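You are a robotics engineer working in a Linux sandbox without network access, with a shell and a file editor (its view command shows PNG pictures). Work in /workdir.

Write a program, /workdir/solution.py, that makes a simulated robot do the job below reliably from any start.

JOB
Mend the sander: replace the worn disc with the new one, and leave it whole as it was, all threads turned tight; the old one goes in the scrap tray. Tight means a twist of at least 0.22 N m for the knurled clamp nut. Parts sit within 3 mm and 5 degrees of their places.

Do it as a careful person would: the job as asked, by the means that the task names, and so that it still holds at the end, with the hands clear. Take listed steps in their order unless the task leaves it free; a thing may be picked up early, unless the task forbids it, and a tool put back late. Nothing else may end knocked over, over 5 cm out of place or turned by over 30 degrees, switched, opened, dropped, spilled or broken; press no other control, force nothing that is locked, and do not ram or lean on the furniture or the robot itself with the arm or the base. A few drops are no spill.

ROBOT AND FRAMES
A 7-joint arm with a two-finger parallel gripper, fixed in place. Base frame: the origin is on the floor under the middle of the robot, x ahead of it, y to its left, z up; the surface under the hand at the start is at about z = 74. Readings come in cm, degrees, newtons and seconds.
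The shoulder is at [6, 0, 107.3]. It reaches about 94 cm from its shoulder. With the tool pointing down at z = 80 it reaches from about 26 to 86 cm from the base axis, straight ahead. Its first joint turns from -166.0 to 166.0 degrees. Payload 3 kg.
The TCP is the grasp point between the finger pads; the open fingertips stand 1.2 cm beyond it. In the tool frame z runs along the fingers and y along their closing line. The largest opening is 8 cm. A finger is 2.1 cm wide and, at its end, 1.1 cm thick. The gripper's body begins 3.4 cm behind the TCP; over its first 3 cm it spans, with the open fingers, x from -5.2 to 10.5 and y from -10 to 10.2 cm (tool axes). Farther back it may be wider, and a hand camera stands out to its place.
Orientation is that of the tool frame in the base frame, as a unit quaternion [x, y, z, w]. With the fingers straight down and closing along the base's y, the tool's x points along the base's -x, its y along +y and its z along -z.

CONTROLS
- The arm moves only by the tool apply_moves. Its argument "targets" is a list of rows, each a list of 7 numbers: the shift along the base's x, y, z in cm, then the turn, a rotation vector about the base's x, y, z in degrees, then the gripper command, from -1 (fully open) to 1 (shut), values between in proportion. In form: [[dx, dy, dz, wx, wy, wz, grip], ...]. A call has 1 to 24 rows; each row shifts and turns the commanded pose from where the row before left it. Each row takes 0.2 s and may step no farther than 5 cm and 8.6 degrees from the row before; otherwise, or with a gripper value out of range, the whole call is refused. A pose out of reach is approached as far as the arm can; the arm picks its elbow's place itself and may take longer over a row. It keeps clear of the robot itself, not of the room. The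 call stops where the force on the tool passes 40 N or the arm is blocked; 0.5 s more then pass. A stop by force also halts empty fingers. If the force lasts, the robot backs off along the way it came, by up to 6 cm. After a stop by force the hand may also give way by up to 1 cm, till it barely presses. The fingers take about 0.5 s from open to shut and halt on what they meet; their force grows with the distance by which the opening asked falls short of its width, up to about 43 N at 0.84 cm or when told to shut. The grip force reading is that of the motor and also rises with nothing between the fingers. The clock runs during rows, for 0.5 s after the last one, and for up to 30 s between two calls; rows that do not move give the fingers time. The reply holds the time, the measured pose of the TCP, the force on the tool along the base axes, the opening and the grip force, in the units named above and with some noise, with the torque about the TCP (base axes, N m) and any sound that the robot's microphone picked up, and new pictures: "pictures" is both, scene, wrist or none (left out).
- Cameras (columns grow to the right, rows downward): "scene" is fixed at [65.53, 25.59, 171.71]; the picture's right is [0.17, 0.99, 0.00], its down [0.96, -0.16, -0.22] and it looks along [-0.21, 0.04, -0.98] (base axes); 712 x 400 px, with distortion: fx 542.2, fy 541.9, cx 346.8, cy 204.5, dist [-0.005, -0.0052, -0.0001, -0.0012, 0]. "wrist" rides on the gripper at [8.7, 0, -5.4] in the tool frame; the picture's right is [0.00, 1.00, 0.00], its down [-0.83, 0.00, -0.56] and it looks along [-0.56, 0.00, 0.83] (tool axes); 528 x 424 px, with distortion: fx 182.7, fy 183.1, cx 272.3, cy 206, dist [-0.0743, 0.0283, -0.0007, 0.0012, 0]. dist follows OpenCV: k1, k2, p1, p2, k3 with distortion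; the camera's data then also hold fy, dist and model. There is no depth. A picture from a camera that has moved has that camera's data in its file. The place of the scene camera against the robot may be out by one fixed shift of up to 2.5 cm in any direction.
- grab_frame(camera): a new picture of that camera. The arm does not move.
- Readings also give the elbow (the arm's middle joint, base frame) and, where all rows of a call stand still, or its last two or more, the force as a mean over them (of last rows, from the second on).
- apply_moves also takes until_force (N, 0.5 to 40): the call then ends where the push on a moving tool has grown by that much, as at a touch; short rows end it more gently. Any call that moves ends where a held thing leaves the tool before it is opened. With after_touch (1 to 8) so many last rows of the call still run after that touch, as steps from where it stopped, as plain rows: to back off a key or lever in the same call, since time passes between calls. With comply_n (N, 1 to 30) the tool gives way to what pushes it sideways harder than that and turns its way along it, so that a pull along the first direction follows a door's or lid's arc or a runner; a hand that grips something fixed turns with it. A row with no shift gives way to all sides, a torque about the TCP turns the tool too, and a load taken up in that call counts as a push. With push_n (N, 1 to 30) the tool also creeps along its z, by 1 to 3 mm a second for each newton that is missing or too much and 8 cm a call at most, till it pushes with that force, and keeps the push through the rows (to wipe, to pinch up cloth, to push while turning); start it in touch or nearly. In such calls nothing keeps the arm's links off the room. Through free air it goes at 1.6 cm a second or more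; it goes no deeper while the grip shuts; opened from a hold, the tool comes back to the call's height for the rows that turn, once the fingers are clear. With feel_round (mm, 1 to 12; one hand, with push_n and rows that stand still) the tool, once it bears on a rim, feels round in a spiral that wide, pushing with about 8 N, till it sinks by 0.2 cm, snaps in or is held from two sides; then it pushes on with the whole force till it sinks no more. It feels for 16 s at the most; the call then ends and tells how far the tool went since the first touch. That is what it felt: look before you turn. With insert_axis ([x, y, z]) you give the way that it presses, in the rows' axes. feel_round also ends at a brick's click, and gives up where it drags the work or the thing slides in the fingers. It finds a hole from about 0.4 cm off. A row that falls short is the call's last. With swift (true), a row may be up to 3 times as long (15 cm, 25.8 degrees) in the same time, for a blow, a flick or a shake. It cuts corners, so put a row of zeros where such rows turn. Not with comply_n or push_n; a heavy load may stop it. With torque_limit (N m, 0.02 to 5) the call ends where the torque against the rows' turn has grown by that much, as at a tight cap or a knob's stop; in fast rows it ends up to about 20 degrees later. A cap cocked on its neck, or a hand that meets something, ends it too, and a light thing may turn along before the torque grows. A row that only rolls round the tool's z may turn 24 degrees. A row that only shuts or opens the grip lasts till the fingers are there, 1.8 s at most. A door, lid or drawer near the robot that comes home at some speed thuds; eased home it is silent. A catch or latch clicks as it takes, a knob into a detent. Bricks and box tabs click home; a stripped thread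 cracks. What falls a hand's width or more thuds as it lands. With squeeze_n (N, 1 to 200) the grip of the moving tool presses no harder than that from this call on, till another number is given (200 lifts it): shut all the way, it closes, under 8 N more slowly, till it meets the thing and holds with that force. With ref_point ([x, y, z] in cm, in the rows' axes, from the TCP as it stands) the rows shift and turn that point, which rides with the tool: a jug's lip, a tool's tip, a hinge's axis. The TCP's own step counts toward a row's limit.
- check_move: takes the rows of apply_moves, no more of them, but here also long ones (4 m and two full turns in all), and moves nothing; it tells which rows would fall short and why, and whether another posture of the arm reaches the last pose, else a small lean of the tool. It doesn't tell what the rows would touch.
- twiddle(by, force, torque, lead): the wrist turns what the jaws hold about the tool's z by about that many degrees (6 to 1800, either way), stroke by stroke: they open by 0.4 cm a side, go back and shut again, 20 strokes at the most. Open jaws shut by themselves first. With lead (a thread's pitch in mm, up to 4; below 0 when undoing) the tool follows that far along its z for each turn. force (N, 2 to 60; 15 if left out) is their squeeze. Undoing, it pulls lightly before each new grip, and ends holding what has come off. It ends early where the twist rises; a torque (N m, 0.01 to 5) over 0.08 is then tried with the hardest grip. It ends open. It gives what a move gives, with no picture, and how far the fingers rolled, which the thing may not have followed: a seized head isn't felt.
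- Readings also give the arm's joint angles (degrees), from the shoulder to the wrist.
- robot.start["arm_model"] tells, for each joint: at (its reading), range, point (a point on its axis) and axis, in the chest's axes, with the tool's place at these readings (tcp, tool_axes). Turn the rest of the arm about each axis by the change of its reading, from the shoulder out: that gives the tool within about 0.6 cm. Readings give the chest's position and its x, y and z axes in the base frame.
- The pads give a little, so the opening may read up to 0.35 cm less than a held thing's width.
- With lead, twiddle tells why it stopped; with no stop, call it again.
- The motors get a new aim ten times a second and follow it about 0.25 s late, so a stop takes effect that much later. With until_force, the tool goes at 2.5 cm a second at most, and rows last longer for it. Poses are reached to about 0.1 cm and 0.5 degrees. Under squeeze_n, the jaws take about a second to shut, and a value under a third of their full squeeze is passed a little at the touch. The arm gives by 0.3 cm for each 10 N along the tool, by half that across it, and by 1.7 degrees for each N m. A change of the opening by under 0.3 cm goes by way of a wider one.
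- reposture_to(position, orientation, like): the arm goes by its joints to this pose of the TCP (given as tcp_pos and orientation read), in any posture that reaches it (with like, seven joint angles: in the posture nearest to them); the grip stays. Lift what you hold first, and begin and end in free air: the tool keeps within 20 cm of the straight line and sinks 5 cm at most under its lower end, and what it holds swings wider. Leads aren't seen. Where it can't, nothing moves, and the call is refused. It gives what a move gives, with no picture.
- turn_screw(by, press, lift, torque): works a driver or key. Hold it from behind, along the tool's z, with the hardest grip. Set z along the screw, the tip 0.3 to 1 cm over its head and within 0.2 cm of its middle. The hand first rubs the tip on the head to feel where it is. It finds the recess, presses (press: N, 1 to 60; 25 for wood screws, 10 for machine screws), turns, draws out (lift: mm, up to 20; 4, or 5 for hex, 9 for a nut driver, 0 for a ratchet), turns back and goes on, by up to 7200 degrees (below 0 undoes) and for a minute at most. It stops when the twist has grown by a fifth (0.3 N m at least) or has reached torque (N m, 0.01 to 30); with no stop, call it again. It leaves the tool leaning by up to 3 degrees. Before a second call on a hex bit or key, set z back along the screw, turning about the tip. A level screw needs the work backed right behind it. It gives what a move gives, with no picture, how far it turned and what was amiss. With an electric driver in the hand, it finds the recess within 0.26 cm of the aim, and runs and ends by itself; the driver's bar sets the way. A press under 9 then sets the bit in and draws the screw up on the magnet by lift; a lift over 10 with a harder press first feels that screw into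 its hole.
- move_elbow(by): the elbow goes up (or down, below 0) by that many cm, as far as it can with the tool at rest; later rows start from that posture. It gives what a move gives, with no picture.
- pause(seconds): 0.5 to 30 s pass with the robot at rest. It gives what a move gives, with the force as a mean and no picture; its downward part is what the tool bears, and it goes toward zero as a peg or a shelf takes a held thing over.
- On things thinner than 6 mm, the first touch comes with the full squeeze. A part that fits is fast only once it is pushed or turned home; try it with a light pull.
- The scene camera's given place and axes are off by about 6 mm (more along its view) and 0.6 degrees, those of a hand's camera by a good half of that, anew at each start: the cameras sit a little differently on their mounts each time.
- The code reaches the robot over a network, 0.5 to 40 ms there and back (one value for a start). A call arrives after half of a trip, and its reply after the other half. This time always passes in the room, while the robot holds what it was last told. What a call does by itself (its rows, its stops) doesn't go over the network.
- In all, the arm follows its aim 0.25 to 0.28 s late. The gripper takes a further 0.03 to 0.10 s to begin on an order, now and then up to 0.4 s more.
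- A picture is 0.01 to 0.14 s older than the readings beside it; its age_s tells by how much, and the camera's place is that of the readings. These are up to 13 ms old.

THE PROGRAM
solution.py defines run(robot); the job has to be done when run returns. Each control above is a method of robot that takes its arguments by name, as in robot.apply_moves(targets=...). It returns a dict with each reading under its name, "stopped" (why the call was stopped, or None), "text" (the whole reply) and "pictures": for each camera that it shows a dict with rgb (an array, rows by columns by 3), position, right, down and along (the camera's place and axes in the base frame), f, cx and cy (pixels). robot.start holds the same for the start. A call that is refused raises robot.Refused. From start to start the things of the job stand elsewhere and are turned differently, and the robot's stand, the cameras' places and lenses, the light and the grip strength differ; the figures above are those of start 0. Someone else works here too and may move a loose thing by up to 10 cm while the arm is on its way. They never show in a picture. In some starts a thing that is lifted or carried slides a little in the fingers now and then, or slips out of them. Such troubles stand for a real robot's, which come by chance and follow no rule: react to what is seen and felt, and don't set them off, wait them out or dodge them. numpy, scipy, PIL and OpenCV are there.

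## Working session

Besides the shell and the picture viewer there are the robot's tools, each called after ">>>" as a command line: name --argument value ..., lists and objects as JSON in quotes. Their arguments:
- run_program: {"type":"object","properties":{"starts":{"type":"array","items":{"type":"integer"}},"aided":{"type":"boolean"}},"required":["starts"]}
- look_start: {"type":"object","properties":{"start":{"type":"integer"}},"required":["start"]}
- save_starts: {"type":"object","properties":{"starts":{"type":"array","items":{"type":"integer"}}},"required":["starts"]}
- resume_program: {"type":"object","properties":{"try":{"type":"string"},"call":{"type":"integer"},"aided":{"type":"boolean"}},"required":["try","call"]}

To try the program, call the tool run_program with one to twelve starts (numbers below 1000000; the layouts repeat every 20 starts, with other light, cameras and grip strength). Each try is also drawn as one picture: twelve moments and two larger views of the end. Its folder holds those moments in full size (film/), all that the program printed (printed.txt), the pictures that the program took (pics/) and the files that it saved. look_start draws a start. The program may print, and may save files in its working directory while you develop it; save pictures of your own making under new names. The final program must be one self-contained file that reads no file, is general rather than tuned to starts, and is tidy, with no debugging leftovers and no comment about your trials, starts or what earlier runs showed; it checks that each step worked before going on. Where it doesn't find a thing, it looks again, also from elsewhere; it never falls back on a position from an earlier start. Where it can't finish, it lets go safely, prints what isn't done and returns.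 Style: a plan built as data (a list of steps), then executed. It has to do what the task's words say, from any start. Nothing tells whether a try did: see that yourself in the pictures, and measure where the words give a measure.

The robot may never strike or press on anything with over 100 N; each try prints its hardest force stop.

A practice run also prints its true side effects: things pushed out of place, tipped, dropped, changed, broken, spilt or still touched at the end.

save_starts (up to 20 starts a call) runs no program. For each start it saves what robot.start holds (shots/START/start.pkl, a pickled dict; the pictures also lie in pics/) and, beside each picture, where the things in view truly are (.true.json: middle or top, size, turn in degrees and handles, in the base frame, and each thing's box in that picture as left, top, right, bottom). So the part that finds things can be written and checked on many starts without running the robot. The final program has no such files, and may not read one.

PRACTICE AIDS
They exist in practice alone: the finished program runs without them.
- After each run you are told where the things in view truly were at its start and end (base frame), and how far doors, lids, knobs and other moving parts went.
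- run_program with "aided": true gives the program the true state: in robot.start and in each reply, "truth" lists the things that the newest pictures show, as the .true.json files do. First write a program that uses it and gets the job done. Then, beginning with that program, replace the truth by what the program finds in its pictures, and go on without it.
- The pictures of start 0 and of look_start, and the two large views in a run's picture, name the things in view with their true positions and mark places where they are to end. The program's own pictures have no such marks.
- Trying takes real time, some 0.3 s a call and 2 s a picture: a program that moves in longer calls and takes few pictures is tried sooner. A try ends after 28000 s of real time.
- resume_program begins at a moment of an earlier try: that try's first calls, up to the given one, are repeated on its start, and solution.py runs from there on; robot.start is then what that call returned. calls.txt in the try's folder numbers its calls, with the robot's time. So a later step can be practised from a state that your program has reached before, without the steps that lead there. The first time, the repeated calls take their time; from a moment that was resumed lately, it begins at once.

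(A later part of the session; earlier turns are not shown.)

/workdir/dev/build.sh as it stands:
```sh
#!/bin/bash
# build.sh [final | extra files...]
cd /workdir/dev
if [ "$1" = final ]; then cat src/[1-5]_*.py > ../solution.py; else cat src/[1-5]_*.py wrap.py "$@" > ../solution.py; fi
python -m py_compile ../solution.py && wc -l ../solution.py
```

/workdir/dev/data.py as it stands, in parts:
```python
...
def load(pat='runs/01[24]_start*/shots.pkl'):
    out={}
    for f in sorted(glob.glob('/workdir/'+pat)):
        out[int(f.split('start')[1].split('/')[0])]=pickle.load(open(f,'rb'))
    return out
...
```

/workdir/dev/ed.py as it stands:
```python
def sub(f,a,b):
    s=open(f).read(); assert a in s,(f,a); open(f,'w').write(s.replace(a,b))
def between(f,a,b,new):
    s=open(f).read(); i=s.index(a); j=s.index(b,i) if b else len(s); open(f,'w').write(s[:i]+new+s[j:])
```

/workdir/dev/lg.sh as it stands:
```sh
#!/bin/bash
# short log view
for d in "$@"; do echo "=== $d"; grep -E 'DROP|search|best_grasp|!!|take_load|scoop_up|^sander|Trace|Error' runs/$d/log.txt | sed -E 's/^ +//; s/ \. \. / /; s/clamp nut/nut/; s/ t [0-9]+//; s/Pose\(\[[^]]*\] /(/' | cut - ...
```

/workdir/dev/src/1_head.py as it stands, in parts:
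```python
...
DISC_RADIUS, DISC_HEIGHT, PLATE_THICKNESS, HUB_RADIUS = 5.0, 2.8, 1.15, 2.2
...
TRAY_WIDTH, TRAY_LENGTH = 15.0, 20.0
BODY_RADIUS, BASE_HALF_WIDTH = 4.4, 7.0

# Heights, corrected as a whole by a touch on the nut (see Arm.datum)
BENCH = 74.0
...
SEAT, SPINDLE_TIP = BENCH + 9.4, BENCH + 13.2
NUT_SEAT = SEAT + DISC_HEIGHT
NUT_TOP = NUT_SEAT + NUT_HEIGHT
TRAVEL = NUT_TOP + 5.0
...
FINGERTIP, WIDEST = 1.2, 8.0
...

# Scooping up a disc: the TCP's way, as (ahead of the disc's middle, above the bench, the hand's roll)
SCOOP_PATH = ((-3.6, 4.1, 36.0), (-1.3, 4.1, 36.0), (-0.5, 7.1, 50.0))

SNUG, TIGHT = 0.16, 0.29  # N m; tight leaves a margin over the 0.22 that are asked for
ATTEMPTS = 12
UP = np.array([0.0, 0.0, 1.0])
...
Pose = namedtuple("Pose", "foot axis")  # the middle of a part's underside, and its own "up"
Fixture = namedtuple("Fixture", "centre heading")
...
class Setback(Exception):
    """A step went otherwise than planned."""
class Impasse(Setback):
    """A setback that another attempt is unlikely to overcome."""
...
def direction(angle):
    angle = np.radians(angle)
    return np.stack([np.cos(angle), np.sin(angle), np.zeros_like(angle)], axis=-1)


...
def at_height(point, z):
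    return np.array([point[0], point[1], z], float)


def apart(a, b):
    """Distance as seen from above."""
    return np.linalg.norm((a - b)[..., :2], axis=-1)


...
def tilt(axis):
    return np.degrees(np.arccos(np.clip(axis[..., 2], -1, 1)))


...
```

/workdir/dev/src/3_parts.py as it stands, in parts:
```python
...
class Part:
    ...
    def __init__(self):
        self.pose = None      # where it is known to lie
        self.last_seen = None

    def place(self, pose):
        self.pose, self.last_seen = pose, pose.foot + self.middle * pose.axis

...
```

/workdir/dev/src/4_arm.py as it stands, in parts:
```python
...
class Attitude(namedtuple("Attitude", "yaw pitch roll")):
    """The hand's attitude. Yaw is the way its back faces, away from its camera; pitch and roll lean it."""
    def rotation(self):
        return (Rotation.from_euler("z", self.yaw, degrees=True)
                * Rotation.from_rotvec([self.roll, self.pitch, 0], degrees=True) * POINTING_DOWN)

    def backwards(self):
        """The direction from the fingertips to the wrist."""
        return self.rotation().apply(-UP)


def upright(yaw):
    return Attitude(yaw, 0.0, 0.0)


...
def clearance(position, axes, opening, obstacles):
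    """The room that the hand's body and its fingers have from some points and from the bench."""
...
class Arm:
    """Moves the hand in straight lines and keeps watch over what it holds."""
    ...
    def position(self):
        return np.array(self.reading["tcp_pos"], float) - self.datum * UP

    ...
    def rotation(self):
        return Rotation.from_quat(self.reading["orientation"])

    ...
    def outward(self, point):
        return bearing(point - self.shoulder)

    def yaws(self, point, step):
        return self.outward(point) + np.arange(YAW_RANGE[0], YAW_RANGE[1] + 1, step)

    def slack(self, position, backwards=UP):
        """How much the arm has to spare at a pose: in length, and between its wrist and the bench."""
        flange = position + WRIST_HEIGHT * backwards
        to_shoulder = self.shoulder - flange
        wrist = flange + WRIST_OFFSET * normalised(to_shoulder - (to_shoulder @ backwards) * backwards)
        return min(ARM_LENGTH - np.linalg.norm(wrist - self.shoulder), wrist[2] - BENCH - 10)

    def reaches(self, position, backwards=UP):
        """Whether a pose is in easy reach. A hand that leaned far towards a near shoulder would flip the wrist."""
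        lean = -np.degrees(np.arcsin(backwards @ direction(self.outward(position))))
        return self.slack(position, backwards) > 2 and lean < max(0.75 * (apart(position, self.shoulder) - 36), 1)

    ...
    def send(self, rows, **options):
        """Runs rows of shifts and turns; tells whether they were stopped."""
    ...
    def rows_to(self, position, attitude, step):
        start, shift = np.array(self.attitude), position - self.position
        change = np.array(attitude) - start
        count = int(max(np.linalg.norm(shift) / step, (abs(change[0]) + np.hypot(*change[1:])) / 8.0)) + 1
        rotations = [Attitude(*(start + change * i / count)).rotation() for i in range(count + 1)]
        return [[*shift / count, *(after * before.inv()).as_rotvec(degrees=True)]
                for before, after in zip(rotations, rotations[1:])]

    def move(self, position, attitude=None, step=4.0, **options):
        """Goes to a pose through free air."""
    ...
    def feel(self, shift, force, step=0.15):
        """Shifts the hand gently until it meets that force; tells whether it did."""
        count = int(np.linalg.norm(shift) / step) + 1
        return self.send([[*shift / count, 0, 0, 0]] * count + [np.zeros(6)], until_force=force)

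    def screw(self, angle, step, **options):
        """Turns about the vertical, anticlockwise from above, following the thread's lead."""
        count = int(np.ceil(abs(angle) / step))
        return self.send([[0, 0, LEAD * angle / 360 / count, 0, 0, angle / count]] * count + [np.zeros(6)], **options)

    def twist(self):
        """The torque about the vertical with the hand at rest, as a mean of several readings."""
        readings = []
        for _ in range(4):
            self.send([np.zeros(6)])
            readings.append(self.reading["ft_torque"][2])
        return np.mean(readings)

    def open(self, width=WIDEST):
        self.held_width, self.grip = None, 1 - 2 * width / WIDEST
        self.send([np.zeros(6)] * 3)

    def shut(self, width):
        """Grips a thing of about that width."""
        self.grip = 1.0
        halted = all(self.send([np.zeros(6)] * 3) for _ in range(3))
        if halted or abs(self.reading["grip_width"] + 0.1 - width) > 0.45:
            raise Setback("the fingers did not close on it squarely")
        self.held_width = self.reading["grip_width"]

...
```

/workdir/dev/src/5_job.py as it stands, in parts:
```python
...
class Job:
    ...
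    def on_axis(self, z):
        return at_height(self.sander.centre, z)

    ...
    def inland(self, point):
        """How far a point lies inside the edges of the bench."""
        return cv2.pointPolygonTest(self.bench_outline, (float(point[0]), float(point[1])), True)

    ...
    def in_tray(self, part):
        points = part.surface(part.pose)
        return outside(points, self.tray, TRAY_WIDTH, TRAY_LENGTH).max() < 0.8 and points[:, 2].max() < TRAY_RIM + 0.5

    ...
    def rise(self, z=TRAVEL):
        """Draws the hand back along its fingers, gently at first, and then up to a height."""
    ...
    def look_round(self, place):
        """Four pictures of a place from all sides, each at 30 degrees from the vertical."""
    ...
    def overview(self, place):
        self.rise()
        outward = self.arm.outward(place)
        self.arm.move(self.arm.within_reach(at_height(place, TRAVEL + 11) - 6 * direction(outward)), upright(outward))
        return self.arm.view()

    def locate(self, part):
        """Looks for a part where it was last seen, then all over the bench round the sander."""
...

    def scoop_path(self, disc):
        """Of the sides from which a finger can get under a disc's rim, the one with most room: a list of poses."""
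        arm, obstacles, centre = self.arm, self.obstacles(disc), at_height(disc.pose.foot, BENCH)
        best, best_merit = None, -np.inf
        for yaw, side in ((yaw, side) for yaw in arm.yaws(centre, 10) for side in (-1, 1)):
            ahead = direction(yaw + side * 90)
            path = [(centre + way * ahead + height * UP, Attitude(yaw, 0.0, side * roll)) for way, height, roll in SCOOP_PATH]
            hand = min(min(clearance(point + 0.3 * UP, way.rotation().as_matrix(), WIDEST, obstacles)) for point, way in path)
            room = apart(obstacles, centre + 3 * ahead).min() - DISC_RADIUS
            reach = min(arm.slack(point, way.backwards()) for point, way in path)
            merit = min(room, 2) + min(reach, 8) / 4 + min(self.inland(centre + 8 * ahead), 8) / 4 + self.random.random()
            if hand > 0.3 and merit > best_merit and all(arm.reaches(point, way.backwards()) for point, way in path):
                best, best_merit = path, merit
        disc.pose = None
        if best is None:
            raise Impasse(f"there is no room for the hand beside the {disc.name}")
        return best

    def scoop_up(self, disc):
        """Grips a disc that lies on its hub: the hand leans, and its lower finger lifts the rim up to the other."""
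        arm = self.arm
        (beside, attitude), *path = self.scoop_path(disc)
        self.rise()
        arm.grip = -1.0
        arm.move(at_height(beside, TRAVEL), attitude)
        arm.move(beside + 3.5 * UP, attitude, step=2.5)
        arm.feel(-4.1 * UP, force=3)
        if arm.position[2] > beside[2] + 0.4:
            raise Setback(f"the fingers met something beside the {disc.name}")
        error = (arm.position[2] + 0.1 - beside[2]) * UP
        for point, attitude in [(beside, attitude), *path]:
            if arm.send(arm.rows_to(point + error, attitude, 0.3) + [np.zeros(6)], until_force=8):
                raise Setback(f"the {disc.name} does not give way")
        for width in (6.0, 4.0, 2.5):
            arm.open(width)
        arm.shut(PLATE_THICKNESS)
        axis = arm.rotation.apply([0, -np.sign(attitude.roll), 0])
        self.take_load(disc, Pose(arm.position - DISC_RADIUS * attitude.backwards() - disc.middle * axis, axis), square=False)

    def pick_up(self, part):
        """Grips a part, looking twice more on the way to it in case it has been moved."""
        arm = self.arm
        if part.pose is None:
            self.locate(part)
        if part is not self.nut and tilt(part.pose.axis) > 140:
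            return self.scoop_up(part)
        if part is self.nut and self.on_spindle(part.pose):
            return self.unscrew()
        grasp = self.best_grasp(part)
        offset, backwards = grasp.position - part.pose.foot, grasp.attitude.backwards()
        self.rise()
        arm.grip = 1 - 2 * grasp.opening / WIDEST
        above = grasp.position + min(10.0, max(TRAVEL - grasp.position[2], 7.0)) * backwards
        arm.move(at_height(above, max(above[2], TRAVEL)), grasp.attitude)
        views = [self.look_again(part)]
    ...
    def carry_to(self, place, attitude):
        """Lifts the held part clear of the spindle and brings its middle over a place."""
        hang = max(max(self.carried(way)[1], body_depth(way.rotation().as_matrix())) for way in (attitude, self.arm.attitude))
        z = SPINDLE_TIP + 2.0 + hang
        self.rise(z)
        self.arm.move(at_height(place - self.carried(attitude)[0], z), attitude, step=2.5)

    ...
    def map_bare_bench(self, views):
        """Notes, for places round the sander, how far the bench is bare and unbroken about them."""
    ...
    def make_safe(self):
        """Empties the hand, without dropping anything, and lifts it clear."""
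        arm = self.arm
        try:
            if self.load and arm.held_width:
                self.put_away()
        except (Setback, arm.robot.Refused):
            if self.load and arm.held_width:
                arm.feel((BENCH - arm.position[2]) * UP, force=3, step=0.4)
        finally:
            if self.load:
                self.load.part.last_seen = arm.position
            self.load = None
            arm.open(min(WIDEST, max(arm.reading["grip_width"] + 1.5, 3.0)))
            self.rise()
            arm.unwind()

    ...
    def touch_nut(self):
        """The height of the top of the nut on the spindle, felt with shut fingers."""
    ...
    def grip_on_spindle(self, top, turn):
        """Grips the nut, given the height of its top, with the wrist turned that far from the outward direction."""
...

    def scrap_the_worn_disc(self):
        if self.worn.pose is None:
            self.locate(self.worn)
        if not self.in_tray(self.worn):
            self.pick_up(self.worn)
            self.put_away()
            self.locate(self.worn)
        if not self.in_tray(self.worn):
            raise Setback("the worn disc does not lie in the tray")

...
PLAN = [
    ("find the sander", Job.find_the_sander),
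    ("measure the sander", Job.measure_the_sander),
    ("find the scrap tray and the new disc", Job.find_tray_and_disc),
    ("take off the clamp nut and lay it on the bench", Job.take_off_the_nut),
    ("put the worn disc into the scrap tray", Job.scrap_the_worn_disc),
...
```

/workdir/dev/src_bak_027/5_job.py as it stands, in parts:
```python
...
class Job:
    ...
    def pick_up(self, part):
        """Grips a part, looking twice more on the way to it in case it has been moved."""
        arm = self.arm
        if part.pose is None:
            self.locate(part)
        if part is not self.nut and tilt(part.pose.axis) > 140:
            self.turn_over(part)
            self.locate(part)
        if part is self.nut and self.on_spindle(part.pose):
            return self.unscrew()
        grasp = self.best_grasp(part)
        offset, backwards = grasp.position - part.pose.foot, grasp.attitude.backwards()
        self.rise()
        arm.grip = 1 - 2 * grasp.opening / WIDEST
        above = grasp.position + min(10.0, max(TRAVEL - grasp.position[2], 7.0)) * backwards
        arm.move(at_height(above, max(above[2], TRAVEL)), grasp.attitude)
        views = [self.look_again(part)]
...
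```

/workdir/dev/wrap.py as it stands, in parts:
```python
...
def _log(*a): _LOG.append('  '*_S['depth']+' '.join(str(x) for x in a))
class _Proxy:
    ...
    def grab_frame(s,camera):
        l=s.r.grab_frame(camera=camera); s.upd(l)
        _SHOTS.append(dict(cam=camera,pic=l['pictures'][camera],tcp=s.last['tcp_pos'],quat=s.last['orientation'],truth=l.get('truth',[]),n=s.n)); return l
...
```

```bash
cd /workdir/dev/src; python - <<'E'
exec(open('../ed.py').read())
between('1_head.py',"# Scooping up a disc","SNUG, TIGHT",'''# Turning a disc over: the TCP's way, as (ahead of the disc's middle, above the bench, the hand's roll)
SCOOPING = ((-3.4, 4.25, 39.0), (-1.4, 4.25, 39.0), (-1.25, 6.6, 53.0))
TIPPING = ((-0.1, 10.1, 28.0), (1.0, 11.1, 0.0), (2.1, 10.5, -22.0))

''')
between('5_job.py',"    def scoop_path(","    def pick_up(",'''    def turning_path(self, disc):
        """The poses by which to turn a disc over, from the side with the most room."""
        arm, obstacles, centre = self.arm, self.obstacles(disc), at_height(disc.pose.foot, BENCH)
        best, best_merit = None, -np.inf
        for yaw, side in ((yaw, side) for yaw in arm.yaws(centre, 10) for side in (-1, 1)):
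            ahead = direction(yaw + side * 90)
            path = [(centre + way * ahead + height * UP, Attitude(yaw, 0.0, side * roll))
                    for way, height, roll in SCOOPING + TIPPING]
            hand = min(min(clearance(point + 0.3 * UP, way.rotation().as_matrix(), WIDEST, obstacles)) for point, way in path)
            room = apart(obstacles, centre + 3 * ahead).min() - DISC_RADIUS
            reach = min(arm.slack(point, way.backwards()) for point, way in path)
            merit = min(room, 2) + min(reach, 8) / 4 + min(self.inland(centre + 8 * ahead), 8) / 4 + self.random.random()
            if hand > 0.3 and merit > best_merit and all(arm.reaches(point, way.backwards()) for point, way in path):
                best, best_merit = path, merit
        disc.pose = None
        if best is None:
            raise Impasse(f"there is no room to turn the {disc.name} over")
        return best

    def turn_over(self, disc):
        """Rights a disc that lies on its hub: one finger lifts its rim up to the other, and the hand rolls it over."""
        arm, path = self.arm, self.turning_path(disc)
        beside, attitude = path[0]
        self.rise()
        arm.grip = -1.0
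        arm.move(at_height(beside, TRAVEL), attitude)
        arm.move(beside + 3.5 * UP, attitude, step=2.5)
        arm.feel(-4.1 * UP, force=3)
        error = (arm.position[2] + 0.1 - beside[2]) * UP
        if error[2] > 0.5:
            raise Setback(f"the fingers met something beside the {disc.name}")
        for index, (point, attitude) in enumerate(path):
            if index == len(SCOOPING):
                arm.shut(PLATE_THICKNESS)
            if arm.send(arm.rows_to(point + error, attitude, 0.5) + [np.zeros(6)], until_force=8):
                raise Setback(f"the {disc.name} does not give way")
        arm.open()

''')
sub('5_job.py','''            return self.scoop_up(part)
''','''            self.turn_over(part)
            self.locate(part)
''')
E
cd /workdir; sed -i 's/scoop_up/turn_over/; s/scoop_path/turning_path/' dev/wrap.py dev/lg.sh; cat > dev/x9.py <<'E'
def _see(tag):
    a=_S['job'].arm; _S['px'].grab_frame('wrist'); t=_T['new ']
    _log('peek',tag,a.position,np.round(a.attitude),'w',a.reading['grip_width'],'F',a.reading['force'],'disc',t['centre'],t['tilt'])
def _peek(name):
    f=getattr(Arm,name)
    def g(s,*a,**k):
        if abs(s.attitude.roll)>20: _see('before '+name)
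        try: return f(s,*a,**k)
        finally:
            if abs(s.attitude.roll)>20: _see('after '+name)
    setattr(Arm,name,g)
for _n in ('open','shut'): _peek(_n)
def _run(robot):
    job=Job(robot); _S['job']=job; arm=job.arm
    job.overview(np.array([48.,38,74])); tt={t['name'][:4]:t for t in _SHOTS[-1]['truth'] if 'centre' in t}
    job.sander=Fixture(at_height(tt['knur']['centre'],0),314.); job.tray=Fixture(at_height(tt['scra']['centre'],74),135.)
    job.map_bare_bench(job.look_round(job.on_axis(NUT_TOP)))
    job.nut.place(Pose(job.on_axis(NUT_SEAT),UP)); job.worn.place(Pose(job.on_axis(SEAT),UP))
    job.new.last_seen=np.array(tt['new ']['centre'],float)
    n=0
    for k in range(12):
        try:
            job.pick_up(job.new)
            way=_random.uniform(30,160); spot=job.sander.centre+_random.choice([3.,5.5,6.5])*direction(way)
            job.carry_to(spot,upright(arm.attitude.yaw)); arm.open(); job.load=None; job.rise(97); job.new.last_seen=spot+8*direction(way)
        except Setback as e:
            print(k,e); job.make_safe()
            if isinstance(e,Impasse): break
E
dev/build.sh x9.py
```

```text
1347 ../solution.py
```

>>> run_program --starts '[49,52,36,38,45,57]' --aided true

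```text
start 49: the program ran to its end; ended at 85 s after 53 calls; force stops 0; side effects: none; picture: runs/034_start49/film.png
truly, at the start (base frame, cm): new disc middle [38.8, 53.9, 75.4], turned 169.0 degrees; knurled clamp nut middle [45.2, 39.6, 87.1], turned -45.0 degrees; worn disc middle [45.2, 39.6, 84.8], turned -45.0 degrees; scrap tray top [58.7, 24.8, 74.4], turned -45.0 degrees; scrap tray middle [58.7, 24.8, 77.0], turned -45.0 degrees
truly, at the end (base frame, cm): new disc middle [69.6, 59.1, 75.4], turned -87.0 degrees; knurled clamp nut middle [45.2, 39.6, 87.1], turned -45.0 degrees; worn disc middle [45.2, 39.6, 84.8], turned -45.0 degrees; scrap tray top [58.7, 24.8, 74.4], turned -45.0 degrees; scrap tray middle [58.7, 24.8, 77.0], turned -45.0 degrees
1 there is no room to turn the new disc over

start 52: the program ran to its end; ended at 230 s after 136 calls; force stops 1, the hardest at 40 N; side effects: head disc new was dropped, not set down; picture: runs/034_start52/film.png
truly, at the start (base frame, cm): new disc middle [22.7, 42.0, 75.4], turned -105.0 degrees; knurled clamp nut middle [45.2, 32.5, 87.1], turned -45.0 degrees; worn disc middle [45.2, 32.5, 84.8], turned -45.0 degrees; scrap tray top [58.7, 17.7, 74.4], turned -45.0 degrees
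truly, at the end (base frame, cm): new disc middle [57.7, 59.8, 75.4], turned 49.0 degrees; knurled clamp nut middle [45.2, 32.5, 87.1], turned -45.0 degrees; worn disc middle [45.2, 32.5, 84.8], turned -45.0 degrees; scrap tray top [58.7, 17.7, 74.4], turned -45.0 degrees; scrap tray middle [58.7, 17.7, 77.0], turned -45.0 degrees
0 it slipped out of the fingers
4 there is no room to turn the new disc over

start 36: the program ran to its end; ended at 449 s after 249 calls; force stops 0; side effects: head disc new was dropped, not set down; picture: runs/034_start36/film.png
truly, at the start (base frame, cm): new disc middle [53.8, 50.9, 75.4], turned -175.0 degrees; knurled clamp nut middle [52.3, 32.5, 87.1], turned -45.0 degrees; worn disc middle [52.3, 32.5, 84.8], turned -45.0 degrees; scrap tray top [65.8, 17.7, 74.4], turned -45.0 degrees
truly, at the end (base frame, cm): new disc middle [82.2, 55.1, 75.4], turned -111.0 degrees; knurled clamp nut middle [52.3, 32.5, 87.1], turned -45.0 degrees; worn disc middle [52.3, 32.5, 84.8], turned -45.0 degrees; scrap tray top [65.8, 17.7, 74.4], turned -45.0 degrees; scrap tray middle [65.8, 17.7, 77.0], turned -45.0 degrees
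0 the new disc is not where it was
6 there is no room to turn the new disc over

start 38: the program ran to its end; ended at 190 s after 111 calls; force stops 0; side effects: head disc new was dropped, not set down; picture: runs/034_start38/film.png
truly, at the start (base frame, cm): new disc middle [48.1, 60.1, 75.4], turned 55.0 degrees; knurled clamp nut middle [55.9, 43.1, 87.1], turned -45.0 degrees; worn disc middle [55.9, 43.1, 84.8], turned -45.0 degrees; scrap tray top [69.3, 28.3, 74.4], turned -45.0 degrees; scrap tray middle [69.3, 28.3, 77.0], turned -45.0 degrees
truly, at the end (base frame, cm): new disc middle [50.8, 63.9, 75.4], turned -99.0 degrees; knurled clamp nut middle [55.9, 43.1, 87.1], turned -45.0 degrees; worn disc middle [55.9, 43.1, 84.8], turned -45.0 degrees; scrap tray top [69.3, 28.3, 74.4], turned -45.0 degrees; scrap tray middle [69.3, 28.3, 77.0], turned -45.0 degrees
2 there is no room to turn the new disc over

start 45: the program ran to its end; ended at 91 s after 52 calls; force stops 0; side effects: none; picture: runs/034_start45/film.png
truly, at the start (base frame, cm): new disc middle [41.2, 59.4, 75.4], turned -133.0 degrees; knurled clamp nut middle [52.3, 39.6, 87.1], turned -45.0 degrees; worn disc middle [52.3, 39.6, 84.8], turned -45.0 degrees; scrap tray top [65.8, 24.8, 74.4], turned -45.0 degrees; scrap tray middle [65.8, 24.8, 77.0], turned -45.0 degrees
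truly, at the end (base frame, cm): new disc middle [77.6, 75.3, 75.4], turned 69.0 degrees; knurled clamp nut middle [52.3, 39.6, 87.1], turned -45.0 degrees; worn disc middle [52.3, 39.6, 84.8], turned -45.0 degrees; scrap tray top [65.8, 24.8, 74.4], turned -45.0 degrees; scrap tray middle [65.8, 24.8, 77.0], turned -45.0 degrees
1 there is no room to turn the new disc over

start 57: the program ran to its end; ended at 806 s after 463 calls; force stops 0; side effects: head disc new was dropped, not set down; picture: runs/034_start57/film.png
truly, at the start (base frame, cm): new disc middle [21.3, 37.5, 75.4], turned 99.0 degrees; knurled clamp nut middle [38.2, 32.5, 87.1], turned -45.0 degrees; worn disc middle [38.2, 32.5, 84.8], turned -45.0 degrees; scrap tray top [51.6, 17.7, 74.4], turned -45.0 degrees; scrap tray middle [51.6, 17.7, 77.0], turned -45.0 degrees; blue plug middle [69.6, -18.0, 74.7], turned 44.0 degrees
truly, at the end (base frame, cm): new disc middle [18.4, 42.8, 75.4], turned -27.0 degrees; knurled clamp nut middle [38.2, 32.5, 87.1], turned -45.0 degrees; worn disc middle [38.2, 32.5, 84.8], turned -45.0 degrees; scrap tray middle [51.6, 17.7, 77.0], turned -45.0 degrees
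0 the new disc is not where it was
5 it slipped out of the fingers
6 it slipped out of the fingers
8 it slipped out of the fingers
9 it slipped out of the fingers
10 it slipped out of the fingers
```

```bash
cd /workdir; for s in 57 36 38 52; do echo == $s; grep -E "peek|turn_over|turning_path|^ *#" runs/034_start$s/log.txt | grep -v "force on the tool changed" | sed -E 's/^ +//' | cut -c1-170 | head -48; done
```

```text
== 57
turn_over new disc #105 t 174
turning_path new disc #105 t 174 -> .
peek before shut [25.79 51.11 80.64] [ 52.  -0. -53.] w 7.99 F [-0.3, 0.9, -0.3] disc [28.1, 49.5, 75.8] 167
peek after shut [25.79 51.16 80.6 ] [ 52.  -0. -53.] w 1.26 F [0.8, 0.7, 0.7] disc [29.1, 48.6, 76.7] 145
peek before open [28.4  49.1  84.62] [52. -0. 22.] w 1.26 F [-0.1, 0.6, -0.6] disc [26.3, 50.8, 79.5] 70
peek after open [28.39 49.1  84.61] [52. -0. 22.] w 7.96 F [-0.6, -0.4, -0.2] disc [28.7, 49.1, 75.4] 0
turn_over new disc #165 t 278
turning_path new disc #165 t 278 -> .
peek before shut [50.16 48.59 80.56] [ 52.   0. -53.] w 7.99 F [-0.1, -0.2, -1.3] disc [52.1, 46.9, 75.8] 166
peek after shut [50.16 48.58 80.57] [ 51.  -0. -53.] w 1.28 F [-0.2, -0.5, 1.7] disc [53.1, 46.1, 76.7] 143
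peek before open [52.79 46.37 84.39] [52.  0. 22.] w 1.28 F [-0.5, 0.3, -0.1] disc [50.6, 47.9, 79.7] 68
peek after open [52.79 46.38 84.4 ] [52.  0. 22.] w 7.99 F [0.0, 0.5, 0.6] disc [52.9, 45.8, 75.4] 0
turn_over new disc #227 t 388 !! it slipped out of the fingers
turning_path new disc #227 t 388 -> .
peek before shut [43.26 56.51 80.54] [231.  -0.  53.] w 7.98 F [-0.3, 0.2, 0.4] disc [45.6, 54.6, 75.8] 169
peek after shut [43.18 56.49 80.56] [231.  -0.  53.] w 1.23 F [0.5, -0.3, 0.3] disc [46.5, 53.8, 76.6] 145
turn_over new disc #251 t 428 !! it slipped out of the fingers
turning_path new disc #251 t 428 -> .
peek before shut [41.16 58.11 80.61] [ 63.   0. -53.] w 8.0 F [-0.1, 0.9, -1.1] disc [43.5, 56.7, 75.8] 167
peek after shut [41.16 58.11 80.6 ] [ 63.   0. -53.] w 1.25 F [0.2, -0.2, 0.0] disc [44.8, 56.0, 76.7] 145
peek before open [41.98 57.47 84.11] [ 62.  -0. -28.] w 0.0 F [-0.1, 0.0, -0.4] disc [44.4, 56.3, 75.6] 176
peek after open [41.98 57.47 84.11] [ 62.  -0. -28.] w 3.01 F [0.5, 0.7, -0.1] disc [44.5, 56.3, 75.4] 180
turn_over new disc #276 t 472
turning_path new disc #276 t 472 -> .
peek before shut [43.6  56.89 80.44] [ 61.   0. -53.] w 8.01 F [-0.9, 0.3, -0.3] disc [45.9, 55.4, 75.8] 168
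peek after shut [43.6  56.89 80.43] [ 61.   0. -53.] w 1.22 F [-0.3, -0.3, -0.4] disc [47.1, 54.7, 76.6] 145
peek before open [46.45 55.39 84.57] [60. -0. 22.] w 1.22 F [-0.6, -0.5, -0.9] disc [44.1, 56.5, 79.6] 70
peek after open [46.45 55.4  84.57] [60. -0. 22.] w 7.97 F [-0.4, -0.2, 0.3] disc [45.5, 56.1, 75.4] 0
turn_over new disc #338 t 581
turning_path new disc #338 t 581 -> .
peek before shut [14.45 55.1  80.65] [ 75.   0. -53.] w 8.01 F [-0.1, 0.0, -0.4] disc [16.9, 54.3, 75.9] 166
peek after shut [14.45 55.1  80.65] [ 75.  -0. -53.] w 1.26 F [-0.4, 0.4, 0.2] disc [18.2, 54.0, 76.8] 143
peek before open [17.54 54.22 84.38] [75.  0. 22.] w 1.26 F [0.2, 0.4, -1.5] disc [14.9, 54.8, 79.6] 68
peek after open [17.52 54.22 84.36] [75.  0. 22.] w 7.99 F [-0.6, 0.5, 0.4] disc [16.4, 54.4, 75.4] 0
#376 t 649.1 [16.24, 54.24, 92.0] w 0.0 F [-0.8, 0.5, 0.3] T 0.02 stopped in row 6: the held thing left the tool; th []
#410 t 706.9 [29.29, 40.98, 91.86] w 0.0 F [2.6, -0.5, -0.9] T 0.01 stopped in row 10: the held thing left the tool; t ['heard: thud']
#438 t 758.7 [22.19, 47.52, 79.76] w 0.0 F [-0.5, -0.9, 0.7] T 0.0 stopped in row 9: the held thing left the tool; th []
== 36
turn_over new disc #190 t 340
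turning_path new disc #190 t 340 -> .
peek before shut [25.   44.25 80.6 ] [ 50.   0. -53.] w 7.98 F [0.9, 0.2, 0.3] disc [27.0, 42.7, 75.9] 166
peek after shut [25.   44.25 80.58] [ 50.   0. -53.] w 1.24 F [-0.5, -0.2, 0.9] disc [28.1, 41.7, 76.7] 144
peek before open [27.68 42.16 84.44] [51.  0. 22.] w 1.24 F [1.0, 0.1, -1.2] disc [25.6, 43.9, 79.6] 69
peek after open [27.66 42.17 84.44] [51.  0. 22.] w 7.95 F [0.7, 0.4, 1.1] disc [26.3, 42.8, 75.4] 0
turn_over new disc #248 t 444 !! there is no room to turn the new disc over
turning_path new disc #248 t 444 !! there is no room to turn the new disc over
== 38
turn_over new disc #52 t 86
turning_path new disc #52 t 86 -> .
peek before shut [42.82 64.32 80.55] [244.   0.  53.] w 7.99 F [-0.2, 1.2, 0.3] disc [45.6, 63.1, 75.8] 169
peek after shut [42.81 64.33 80.53] [244.   0.  53.] w 1.21 F [0.2, -0.2, 0.1] disc [46.7, 62.5, 76.6] 146
peek before open [45.65 62.99 84.46] [244.   0. -22.] w 1.21 F [0.3, 0.0, -0.7] disc [43.3, 64.2, 79.2] 71
peek after open [45.63 62.95 84.46] [244.   0. -22.] w 8.0 F [0.4, -0.1, 0.2] disc [44.7, 63.3, 75.4] 0
turn_over new disc #110 t 185 !! there is no room to turn the new disc over
turning_path new disc #110 t 185 !! there is no room to turn the new disc over
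== 52
#27 t 46.1 [22.7, 41.78, 79.74] w 0.0 F [-0.4, 0.9, -0.1] T -0.04 stopped in row 9: the held thing left the tool; th []
#111 t 188.3 [48.45, 42.94, 77.54] w 5.67 F [0.5, -0.9, 3.5] T 0.0 stopped in row 1: the force on the tool passed its []
turn_over new disc #135 t 226 !! there is no room to turn the new disc over
turning_path new disc #135 t 226 !! there is no room to turn the new disc over
```

```bash
cd /workdir/dev/src; python - <<'E'
exec(open('../ed.py').read())
sub('5_job.py','''        best, best_merit = None, -np.inf
        for yaw, side in ((yaw, side) for yaw in arm.yaws(centre, 10) for side in (-1, 1)):
            ahead = direction(yaw + side * 90)
            path = [(centre + way * ahead + height * UP, Attitude(yaw, 0.0, side * roll))
                    for way, height, roll in SCOOPING + TIPPING]
''','''        nearer = centre - direction(arm.outward(centre)) * max(apart(centre, arm.shoulder) - 70, 0)
        best, best_merit = None, -np.inf
        for yaw, side in ((yaw, side) for yaw in arm.yaws(centre, 10) for side in (-1, 1)):
            ahead = direction(yaw + side * 90)
            path = [(place + way * ahead + height * UP, Attitude(yaw, 0.0, side * roll))
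                    for place, stage in ((centre, SCOOPING), (nearer, TIPPING)) for way, height, roll in stage]
''')
sub('5_job.py','''            room = apart(obstacles, centre + 3 * ahead).min() - DISC_RADIUS
''','''            room = min(apart(obstacles, place + 3 * ahead).min() for place in (centre, nearer)) - DISC_RADIUS
''')
sub('3_parts.py','''        self.last_seen = None
''','''        self.last_seen = None
        self.fallen = False
''')
sub('5_job.py','''                self.load.part.last_seen = arm.position
''','''                self.load.part.last_seen, self.load.part.fallen = arm.position, True
''')
sub('5_job.py','''    def scrap_the_worn_disc(self):
        if self.worn.pose is None:
            self.locate(self.worn)
        if not self.in_tray(self.worn):
            self.pick_up(self.worn)
''','''    def scrap_the_worn_disc(self):
        """Should the disc fall into the tray, it is taken up and set down again, provided that its hub is on top."""
        if self.worn.pose is None:
            self.locate(self.worn)
        if not self.in_tray(self.worn) or (self.worn.fallen and tilt(self.worn.pose.axis) < UPSIDE_DOWN):
            self.worn.fallen = False
            self.pick_up(self.worn)
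''')
sub('5_job.py','tilt(part.pose.axis) > 140','tilt(part.pose.axis) > UPSIDE_DOWN')
sub('1_head.py','''BODY_RADIUS, BASE_HALF_WIDTH = 4.4, 7.0
''','''BODY_RADIUS, BASE_HALF_WIDTH = 4.4, 7.0
UPSIDE_DOWN = 140.0  # the tilt beyond which a disc lies on its hub
''')
E
cd /workdir; cat > dev/x10.py <<'E'
_left={'worn disc':1}
def HOOK(job,place,att):
    n=job.load.part.name; c=job.tray.centre
    if _left.get(n) and apart(place,c)<1:
        _S['px'].drop=lambda q: apart(q,c)<0.6 and q[2]<_random.uniform(84,93); _left[n]-=1
_tw=Arm.twist
def _twist(s):
    r=_tw(s); _S['px'].grab_frame('wrist'); _log('angle hand %.1f nut %s twist %.2f'%(s.attitude.yaw,_T['knur']['yaw'],r)); return r
Arm.twist=_twist
def _undo(job):
    arm=job.arm; job.touch_nut(); job.grip_on_spindle(NUT_TOP,0); _log('UNDO')
    for i in range(25):
        arm.screw(1.0,1.0); arm.twist()
    arm.open(5.6); job.rise()
PLAN.append(('undo',_undo))
E
dev/build.sh x10.py
```

```text
1339 ../solution.py
```

>>> run_program --starts '[42,57,48,49,56,54]' --aided true

```text
start 42: the program ran to its end; ended at 706 s after 329 calls; force stops 0; side effects: head disc worn was dropped, not set down; picture: runs/035_start42/film.png
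truly, at the start (base frame, cm): new disc middle [34.0, 50.3, 75.4], turned -169.0 degrees; knurled clamp nut middle [48.8, 43.1, 87.1], turned -45.0 degrees; worn disc middle [48.8, 43.1, 84.8], turned -45.0 degrees; scrap tray top [62.2, 28.3, 74.4], turned -45.0 degrees
truly, at the end (base frame, cm): new disc middle [48.8, 43.2, 84.8], turned -170.0 degrees; knurled clamp nut middle [28.5, 63.1, 75.7], turned 65.0 degrees; worn disc middle [63.1, 27.5, 75.8], turned -93.0 degrees; scrap tray top [62.2, 28.3, 74.4], turned -45.0 degrees; scrap tray middle [62.2, 28.3, 77.0], turned -45.0 degrees
While trying to put the worn disc into the scrap tray: it slipped out of the fingers.
While trying to put the worn disc into the scrap tray: the worn disc lies so that the hand cannot grip it.
While trying to screw the clamp nut on: it slipped out of the fingers.
While trying to screw the clamp nut on: it slipped out of the fingers.
While trying to screw the clamp nut on: the arm fell short of its aim.
While trying to screw the clamp nut on: the arm fell short of its aim.
While trying to screw the clamp nut on: the arm fell short of its aim.
While trying to screw the clamp nut on: the arm fell short of its aim.
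While trying to screw the clamp nut on: the arm fell short of its aim.
While trying to screw the clamp nut on: the arm fell short of its aim.
While trying to screw the clamp nut on: the arm fell short of its aim.
While trying to screw the clamp nut on: the arm fell short of its aim.
While trying to screw the clamp nut on: the arm fell short of its aim.
While trying to screw the clamp nut on: the arm fell short of its aim.
Not done: screw the clamp nut on; tighten the clamp nut; take the hand away and look the sander over; undo.

start 57: the program ran to its end; ended at 812 s after 604 calls; force stops 1, the hardest at 40 N; side effects: head disc worn was dropped, not set down; picture: runs/035_start57/film.png
truly, at the start (base frame, cm): new disc middle [21.3, 37.5, 75.4], turned 99.0 degrees; knurled clamp nut middle [38.2, 32.5, 87.1], turned -45.0 degrees; worn disc middle [38.2, 32.5, 84.8], turned -45.0 degrees; scrap tray top [51.6, 17.7, 74.4], turned -45.0 degrees; scrap tray middle [51.6, 17.7, 77.0], turned -45.0 degrees; blue plug middle [69.6, -18.0, 74.7], turned 44.0 degrees
truly, at the end (base frame, cm): new disc middle [38.2, 32.5, 84.8], turned 99.0 degrees; knurled clamp nut middle [38.2, 32.5, 87.1], turned 168.0 degrees; worn disc middle [51.9, 17.4, 75.8], turned -92.0 degrees; scrap tray top [51.6, 17.7, 74.4], turned -45.0 degrees; scrap tray middle [51.6, 17.7, 77.0], turned -45.0 degrees
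While trying to put the worn disc into the scrap tray: it slipped out of the fingers.
While trying to put the worn disc into the scrap tray: the worn disc lies so that the hand cannot grip it.
Done: the new disc is on, the nut is tight and the worn disc is in the scrap tray.

start 48: the program ran to its end; ended at 797 s after 583 calls; force stops 0; side effects: none; picture: runs/035_start48/film.png
truly, at the start (base frame, cm): new disc middle [34.3, 37.5, 75.4], turned 35.0 degrees; knurled clamp nut middle [48.8, 29.0, 87.1], turned -45.0 degrees; worn disc middle [48.8, 29.0, 84.8], turned -45.0 degrees; scrap tray top [62.2, 14.2, 74.4], turned -45.0 degrees
truly, at the end (base frame, cm): new disc middle [48.8, 29.0, 84.8], turned 35.0 degrees; knurled clamp nut middle [48.8, 29.0, 87.1], turned 163.0 degrees; worn disc middle [62.5, 14.0, 75.8], turned -79.0 degrees; scrap tray top [62.2, 14.2, 74.4], turned -45.0 degrees; scrap tray middle [62.2, 14.2, 77.0], turned -45.0 degrees
While trying to put the worn disc into the scrap tray: it slipped out of the fingers.
While trying to put the worn disc into the scrap tray: the worn disc lies so that the hand cannot grip it.
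Done: the new disc is on, the nut is tight and the worn disc is in the scrap tray.

start 49: the program ran to its end; ended at 714 s after 469 calls; force stops 0; side effects: head disc worn was dropped, not set down; picture: runs/035_start49/film.png
truly, at the start (base frame, cm): new disc middle [38.8, 53.9, 75.4], turned 169.0 degrees; knurled clamp nut middle [45.2, 39.6, 87.1], turned -45.0 degrees; worn disc middle [45.2, 39.6, 84.8], turned -45.0 degrees; scrap tray top [58.7, 24.8, 74.4], turned -45.0 degrees; scrap tray middle [58.7, 24.8, 77.0], turned -45.0 degrees
truly, at the end (base frame, cm): new disc middle [45.2, 39.6, 84.8], turned 169.0 degrees; knurled clamp nut middle [45.2, 39.6, 87.1], turned 144.0 degrees; worn disc middle [59.0, 24.6, 75.8], turned -92.0 degrees; scrap tray top [58.7, 24.8, 74.4], turned -45.0 degrees; scrap tray middle [58.7, 24.8, 77.0], turned -45.0 degrees
While trying to put the worn disc into the scrap tray: it slipped out of the fingers.
While trying to put the worn disc into the scrap tray: the worn disc lies so that the hand cannot grip it.
Done: the new disc is on, the nut is tight and the worn disc is in the scrap tray.

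start 56: the program ran to its end; ended at 833 s after 585 calls; force stops 0; side effects: head disc worn was dropped, not set down; picture: runs/035_start56/film.png
truly, at the start (base frame, cm): new disc middle [53.8, 50.9, 75.4], turned -175.0 degrees; knurled clamp nut middle [52.3, 32.5, 87.1], turned -45.0 degrees; worn disc middle [52.3, 32.5, 84.8], turned -45.0 degrees; scrap tray top [65.8, 17.7, 74.4], turned -45.0 degrees; coarse disc pack middle [-0.4, 75.3, 74.7], turned -59.0 degrees
truly, at the end (base frame, cm): new disc middle [52.3, 32.5, 84.8], turned -174.0 degrees; knurled clamp nut middle [52.3, 32.5, 87.1], turned 44.0 degrees; worn disc middle [66.8, 16.5, 75.8], turned -83.0 degrees; scrap tray top [65.8, 17.7, 74.4], turned -45.0 degrees; scrap tray middle [65.8, 17.7, 77.0], turned -45.0 degrees
While trying to put the worn disc into the scrap tray: it slipped out of the fingers.
While trying to put the worn disc into the scrap tray: the worn disc lies so that the hand cannot grip it.
While trying to screw the clamp nut on: the clamp nut is not where it was.
Done: the new disc is on, the nut is tight and the worn disc is in the scrap tray.

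start 54: the program ran to its end; ended at 761 s after 492 calls; force stops 0; side effects: head disc worn was dropped, not set down; picture: runs/035_start54/film.png
truly, at the start (base frame, cm): new disc middle [32.2, 50.6, 75.4], turned 83.0 degrees; knurled clamp nut middle [45.3, 39.6, 87.1], turned -45.0 degrees; worn disc middle [45.3, 39.6, 84.8], turned -45.0 degrees; scrap tray top [58.7, 24.7, 74.4], turned -45.0 degrees
truly, at the end (base frame, cm): new disc middle [45.2, 39.6, 84.8], turned 81.0 degrees; knurled clamp nut middle [45.3, 39.6, 87.1], turned 174.0 degrees; worn disc middle [58.8, 24.5, 75.8], turned -92.0 degrees; scrap tray top [58.7, 24.7, 74.4], turned -45.0 degrees; scrap tray middle [58.7, 24.7, 77.0], turned -45.0 degrees
While trying to put the worn disc into the scrap tray: it slipped out of the fingers.
While trying to put the worn disc into the scrap tray: the worn disc lies so that the hand cannot grip it.
Done: the new disc is on, the nut is tight and the worn disc is in the scrap tray.
```

```bash
cd /workdir; sed -n '/== screw the/,$p' runs/035_start42/log.txt | cut -c1-200 | head -70; for s in 57 49; do echo == $s; grep -E "^angle|UNDO" runs/035_start$s/log.txt | sed 's/angle hand//' | paste -sd'|' | cut -c1-3000; done
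```

```text
== screw the clamp nut on #160
pick_up clamp nut #160 t 320
  best_grasp clamp nut #160 t 320 -> ([44.85 61.12 75.6 ],(102.56,0.00,0),5.60,3.30,45.00)
  confirm . . #162 t 325 -> Pose([44.95 61.02 74.  ] tilt 0 az 0) centre [44.95 61.02 74.9 ] TRUE [44.9, 61.1, 74.9] tilt 0
  confirm . . #164 t 327 -> Pose([44.98 60.99 74.  ] tilt 0 az 0) centre [44.98 60.99 74.9 ] TRUE [44.9, 61.1, 74.9] tilt 0
  take_load clamp nut Pose([44.99 61.09 74.  ] tilt 0 az 0) #169 t 334 w 3.33 f 30 TRUE [45.0, 61.1, 74.9] tilt 1
start_thread #169 t 334 !! it slipped out of the fingers
  carry_to [48.79 43.14  0.  ] (180.23,0.00,0.00) #169 t 334 !! it slipped out of the fingers
    #170 t 336.6 [45.02, 61.13, 78.54] w 0.0 F [0.7, 1.0, 0.2] T -0.02 stopped in row 9: the held thing left the tool; th []
make_safe #170 t 337
pick_up clamp nut #173 t 342
  locate clamp nut #173 t 342
    search . . [45.02 61.13 78.54] 18 #181 t 356 -> (0.76,Pose([45.48 60.83 74.16] tilt 13 az 157)) centre [45.3  60.9  75.04] TRUE [45.0, 61.0, 74.9] tilt 0
    fit_tray 4 [62.25 28.36 74.  ] -> None
  best_grasp clamp nut #181 t 356 -> ([45.3 60.9 75.6],(102.16,0.00,0),5.60,3.30,45.00)
  confirm . . #183 t 375 -> Pose([45.05 60.95 74.  ] tilt 0 az 0) centre [45.05 60.95 74.9 ] TRUE [45.0, 61.0, 74.9] tilt 0
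  confirm . . #185 t 377 -> Pose([45.01 60.92 74.  ] tilt 0 az 0) centre [45.01 60.92 74.9 ] TRUE [45.0, 61.0, 74.9] tilt 0
  take_load clamp nut Pose([45.03 60.98 74.  ] tilt 0 az 0) #190 t 384 w 3.26 f 30 TRUE [45.0, 61.0, 74.9] tilt 0
start_thread #190 t 384 !! it slipped out of the fingers
  carry_to [48.79 43.14  0.  ] (180.23,0.00,0.00) #190 t 384 !! it slipped out of the fingers
    #192 t 388.3 [45.0, 61.0, 90.76] w 0.0 F [0.5, -0.4, 0.5] T -0.01 stopped in row 6: the held thing left the tool; th []
make_safe #192 t 388
pick_up clamp nut #195 t 392
  locate clamp nut #195 t 392
    search . . [45.   61.   90.76] 18 #203 t 406 -> (0.80,Pose([32.78 57.92 75.88] tilt 180 az 172)) centre [32.77 57.92 74.98] TRUE [32.6, 57.9, 74.9] tilt 180
    search . . [32.77 57.92 74.98] 18 #211 t 429 -> (0.72,Pose([32.67 57.86 75.83] tilt 175 az 133)) centre [32.62 57.92 74.93] TRUE [32.6, 57.9, 74.9] tilt 180
    fit_tray 4 [62.25 28.36 74.  ] -> None
  best_grasp clamp nut #211 t 429 -> ([32.62 57.92 75.8 ],(20.31,-24.00,0),5.60,3.30,174.50)
  confirm . . #213 t 446 -> Pose([32.69 57.88 75.8 ] tilt 180 az 133) centre [32.69 57.88 74.9 ] TRUE [32.6, 57.9, 74.9] tilt 180
  confirm . . #215 t 447 -> Pose([32.69 57.88 75.8 ] tilt 180 az 133) centre [32.69 57.88 74.9 ] TRUE [32.6, 57.9, 74.9] tilt 180
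  take_load clamp nut Pose([32.69 57.88 75.8 ] tilt 180 az 133) #223 t 458 w 3.24 f 30 TRUE [32.6, 57.9, 74.9] tilt 180
free_spot #223 t 458 -> ([28.86 63.1  74.  ],155.08)
lay_down [28.86 63.1  74.  ] 155.08 #223 t 458
  carry_to [28.86 63.1  74.  ] (155.08,56.00,0.00) #223 t 458
pick_up clamp nut #234 t 490 !! the arm fell short of its aim
  locate clamp nut #234 t 490 !! the arm fell short of its aim
    search . . [28.83 63.07 74.9 ] 18 #242 t 504 -> (0.38,Pose([29.14 63.85 75.61] tilt 180 az -38)) centre [29.15 63.85 74.71] TRUE [28.5, 63.1, 75.7] tilt 90
    search . . [48.79 43.14 88.  ] 18 #250 t 528 -> (0.66,Pose([29.89 62.32 76.16] tilt 153 az 135)) centre [29.6  62.6  75.36] TRUE [28.5, 63.1, 75.7] tilt 90
    search . . [29.6  62.6  75.36] 18 #258 t 551 -> (0.40,Pose([41.06 46.19 76.21] tilt 123 az 144)) centre [40.45 46.64 75.72] TRUE [28.5, 63.1, 75.7] tilt 90
    search . . [36.29 56.09 74.  ] 18 #266 t 573 -> (0.47,Pose([29.76 62.55 76.12] tilt 119 az 150)) centre [29.08 62.94 75.68] TRUE [28.5, 63.1, 75.7] tilt 90
    search . . [29.08 62.94 75.68] 18 #274 t 596 -> (0.41,Pose([27.76 63.38 75.65] tilt 90 az -23)) centre [28.59 63.03 75.66] TRUE [28.5, 63.1, 75.7] tilt 90
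    search . . [31.32 38.79 74.  ] 18 #282 t 620 -> (0.39,Pose([40.23 43.79 73.81] tilt 0 az -25)) centre [40.23 43.79 74.71] TRUE [28.5, 63.1, 75.7] tilt 90
    search . . [53.75 60.44 74.  ] 18 #290 t 643 -> (0.40,Pose([50.97 50.03 76.26] tilt 109 az 48)) centre [51.54 50.66 75.97] TRUE [28.5, 63.1, 75.7] tilt 90
    search . . [43.83 25.84 74.  ] 18 #298 t 667 -> (0.39,Pose([50.27 38.93 75.91] tilt 107 az -69)) centre [50.59 38.13 75.64] TRUE [28.5, 63.1, 75.7] tilt 90
make_safe #300 t 681
pick_up clamp nut #301 t 683 !! the arm fell short of its aim
  locate clamp nut #301 t 683 !! the arm fell short of its aim
make_safe #303 t 684
pick_up clamp nut #304 t 685 !! the arm fell short of its aim
  locate clamp nut #304 t 685 !! the arm fell short of its aim
make_safe #306 t 687
pick_up clamp nut #307 t 688 !! the arm fell short of its aim
  locate clamp nut #307 t 688 !! the arm fell short of its aim
make_safe #309 t 690
pick_up clamp nut #310 t 691 !! the arm fell short of its aim
  locate clamp nut #310 t 691 !! the arm fell short of its aim
make_safe #312 t 692
pick_up clamp nut #313 t 693 !! the arm fell short of its aim
  locate clamp nut #313 t 693 !! the arm fell short of its aim
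make_safe #315 t 695
pick_up clamp nut #316 t 696 !! the arm fell short of its aim
  locate clamp nut #316 t 696 !! the arm fell short of its aim
make_safe #318 t 697
pick_up clamp nut #319 t 698 !! the arm fell short of its aim
  locate clamp nut #319 t 698 !! the arm fell short of its aim
make_safe #321 t 700
pick_up clamp nut #322 t 701 !! the arm fell short of its aim
  locate clamp nut #322 t 701 !! the arm fell short of its aim
make_safe #324 t 702
pick_up clamp nut #325 t 703 !! the arm fell short of its aim
== 57
 127.4 nut 172.0 twist 0.01| 195.1 nut 163.0 twist 0.20| 172.7 nut 159.0 twist 0.23| 171.1 nut 158.0 twist 0.26| 169.7 nut 157.0 twist 0.26| 168.2 nut 157.0 twist 0.23| 166.4 nut 157.0 twist 0.24| 165.2 nut 156.0 twist 0.22| 163.4 nut 156.0 twist 0.14| 139.8 nut 155.0 twist 0.17| 138.2 nut 155.0 twist 0.27| 136.7 nut 155.0 twist 0.25| 135.1 nut 154.0 twist 0.22| 133.5 nut 154.0 twist 0.22| 132.1 nut 154.0 twist 0.28| 130.7 nut 154.0 twist 0.19| 128.9 nut 154.0 twist 0.14| 108.1 nut 154.0 twist 0.23| 106.8 nut 153.0 twist 0.27| 105.1 nut 153.0 twist 0.30| 103.6 nut 153.0 twist 0.32|UNDO| 46.5 nut 153.0 twist 0.18| 47.5 nut 153.0 twist -0.01| 48.1 nut 153.0 twist -0.06| 48.9 nut 153.0 twist -0.10| 50.2 nut 154.0 twist -0.25| 50.9 nut 154.0 twist -0.25| 52.2 nut 155.0 twist -0.23| 52.8 nut 155.0 twist -0.21| 54.0 nut 156.0 twist -0.18| 54.9 nut 156.0 twist -0.27| 56.2 nut 157.0 twist -0.23| 56.8 nut 157.0 twist -0.24| 58.2 nut 158.0 twist -0.22| 59.1 nut 158.0 twist -0.23| 60.0 nut 159.0 twist -0.16| 61.1 nut 159.0 twist -0.18| 62.1 nut 160.0 twist -0.15| 63.1 nut 161.0 twist -0.15| 64.0 nut 162.0 twist -0.15| 65.1 nut 163.0 twist -0.08| 66.0 nut 164.0 twist -0.14| 67.2 nut 165.0 twist -0.11| 68.1 nut 166.0 twist -0.10| 68.9 nut 167.0 twist -0.08| 70.2 nut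 168.0 twist -0.09
== 49
 136.7 nut 151.0 twist -0.01| 192.2 nut 147.0 twist 0.07| 187.6 nut 143.0 twist -0.01| 182.1 nut 139.0 twist 0.24| 180.6 nut 138.0 twist 0.34| 179.1 nut 136.0 twist 0.28| 177.6 nut 136.0 twist 0.35|UNDO| 46.2 nut 136.0 twist 0.11| 47.2 nut 136.0 twist -0.08| 48.3 nut 136.0 twist -0.21| 49.4 nut 136.0 twist 0.06| 50.6 nut 136.0 twist 0.01| 51.7 nut 137.0 twist 0.05| 52.5 nut 137.0 twist 0.03| 53.7 nut 137.0 twist 0.00| 54.5 nut 137.0 twist 0.01| 55.8 nut 137.0 twist 0.07| 56.6 nut 137.0 twist 0.20| 57.8 nut 136.0 twist 0.19| 58.6 nut 136.0 twist 0.08| 59.7 nut 136.0 twist 0.10| 60.4 nut 136.0 twist 0.08| 61.3 nut 137.0 twist -0.08| 62.3 nut 137.0 twist -0.23| 63.1 nut 137.0 twist -0.16| 64.1 nut 138.0 twist -0.18| 64.9 nut 139.0 twist -0.20| 66.3 nut 140.0 twist -0.23| 67.3 nut 141.0 twist -0.23| 68.1 nut 142.0 twist -0.16| 69.3 nut 143.0 twist -0.14| 70.2 nut 144.0 twist -0.08
```

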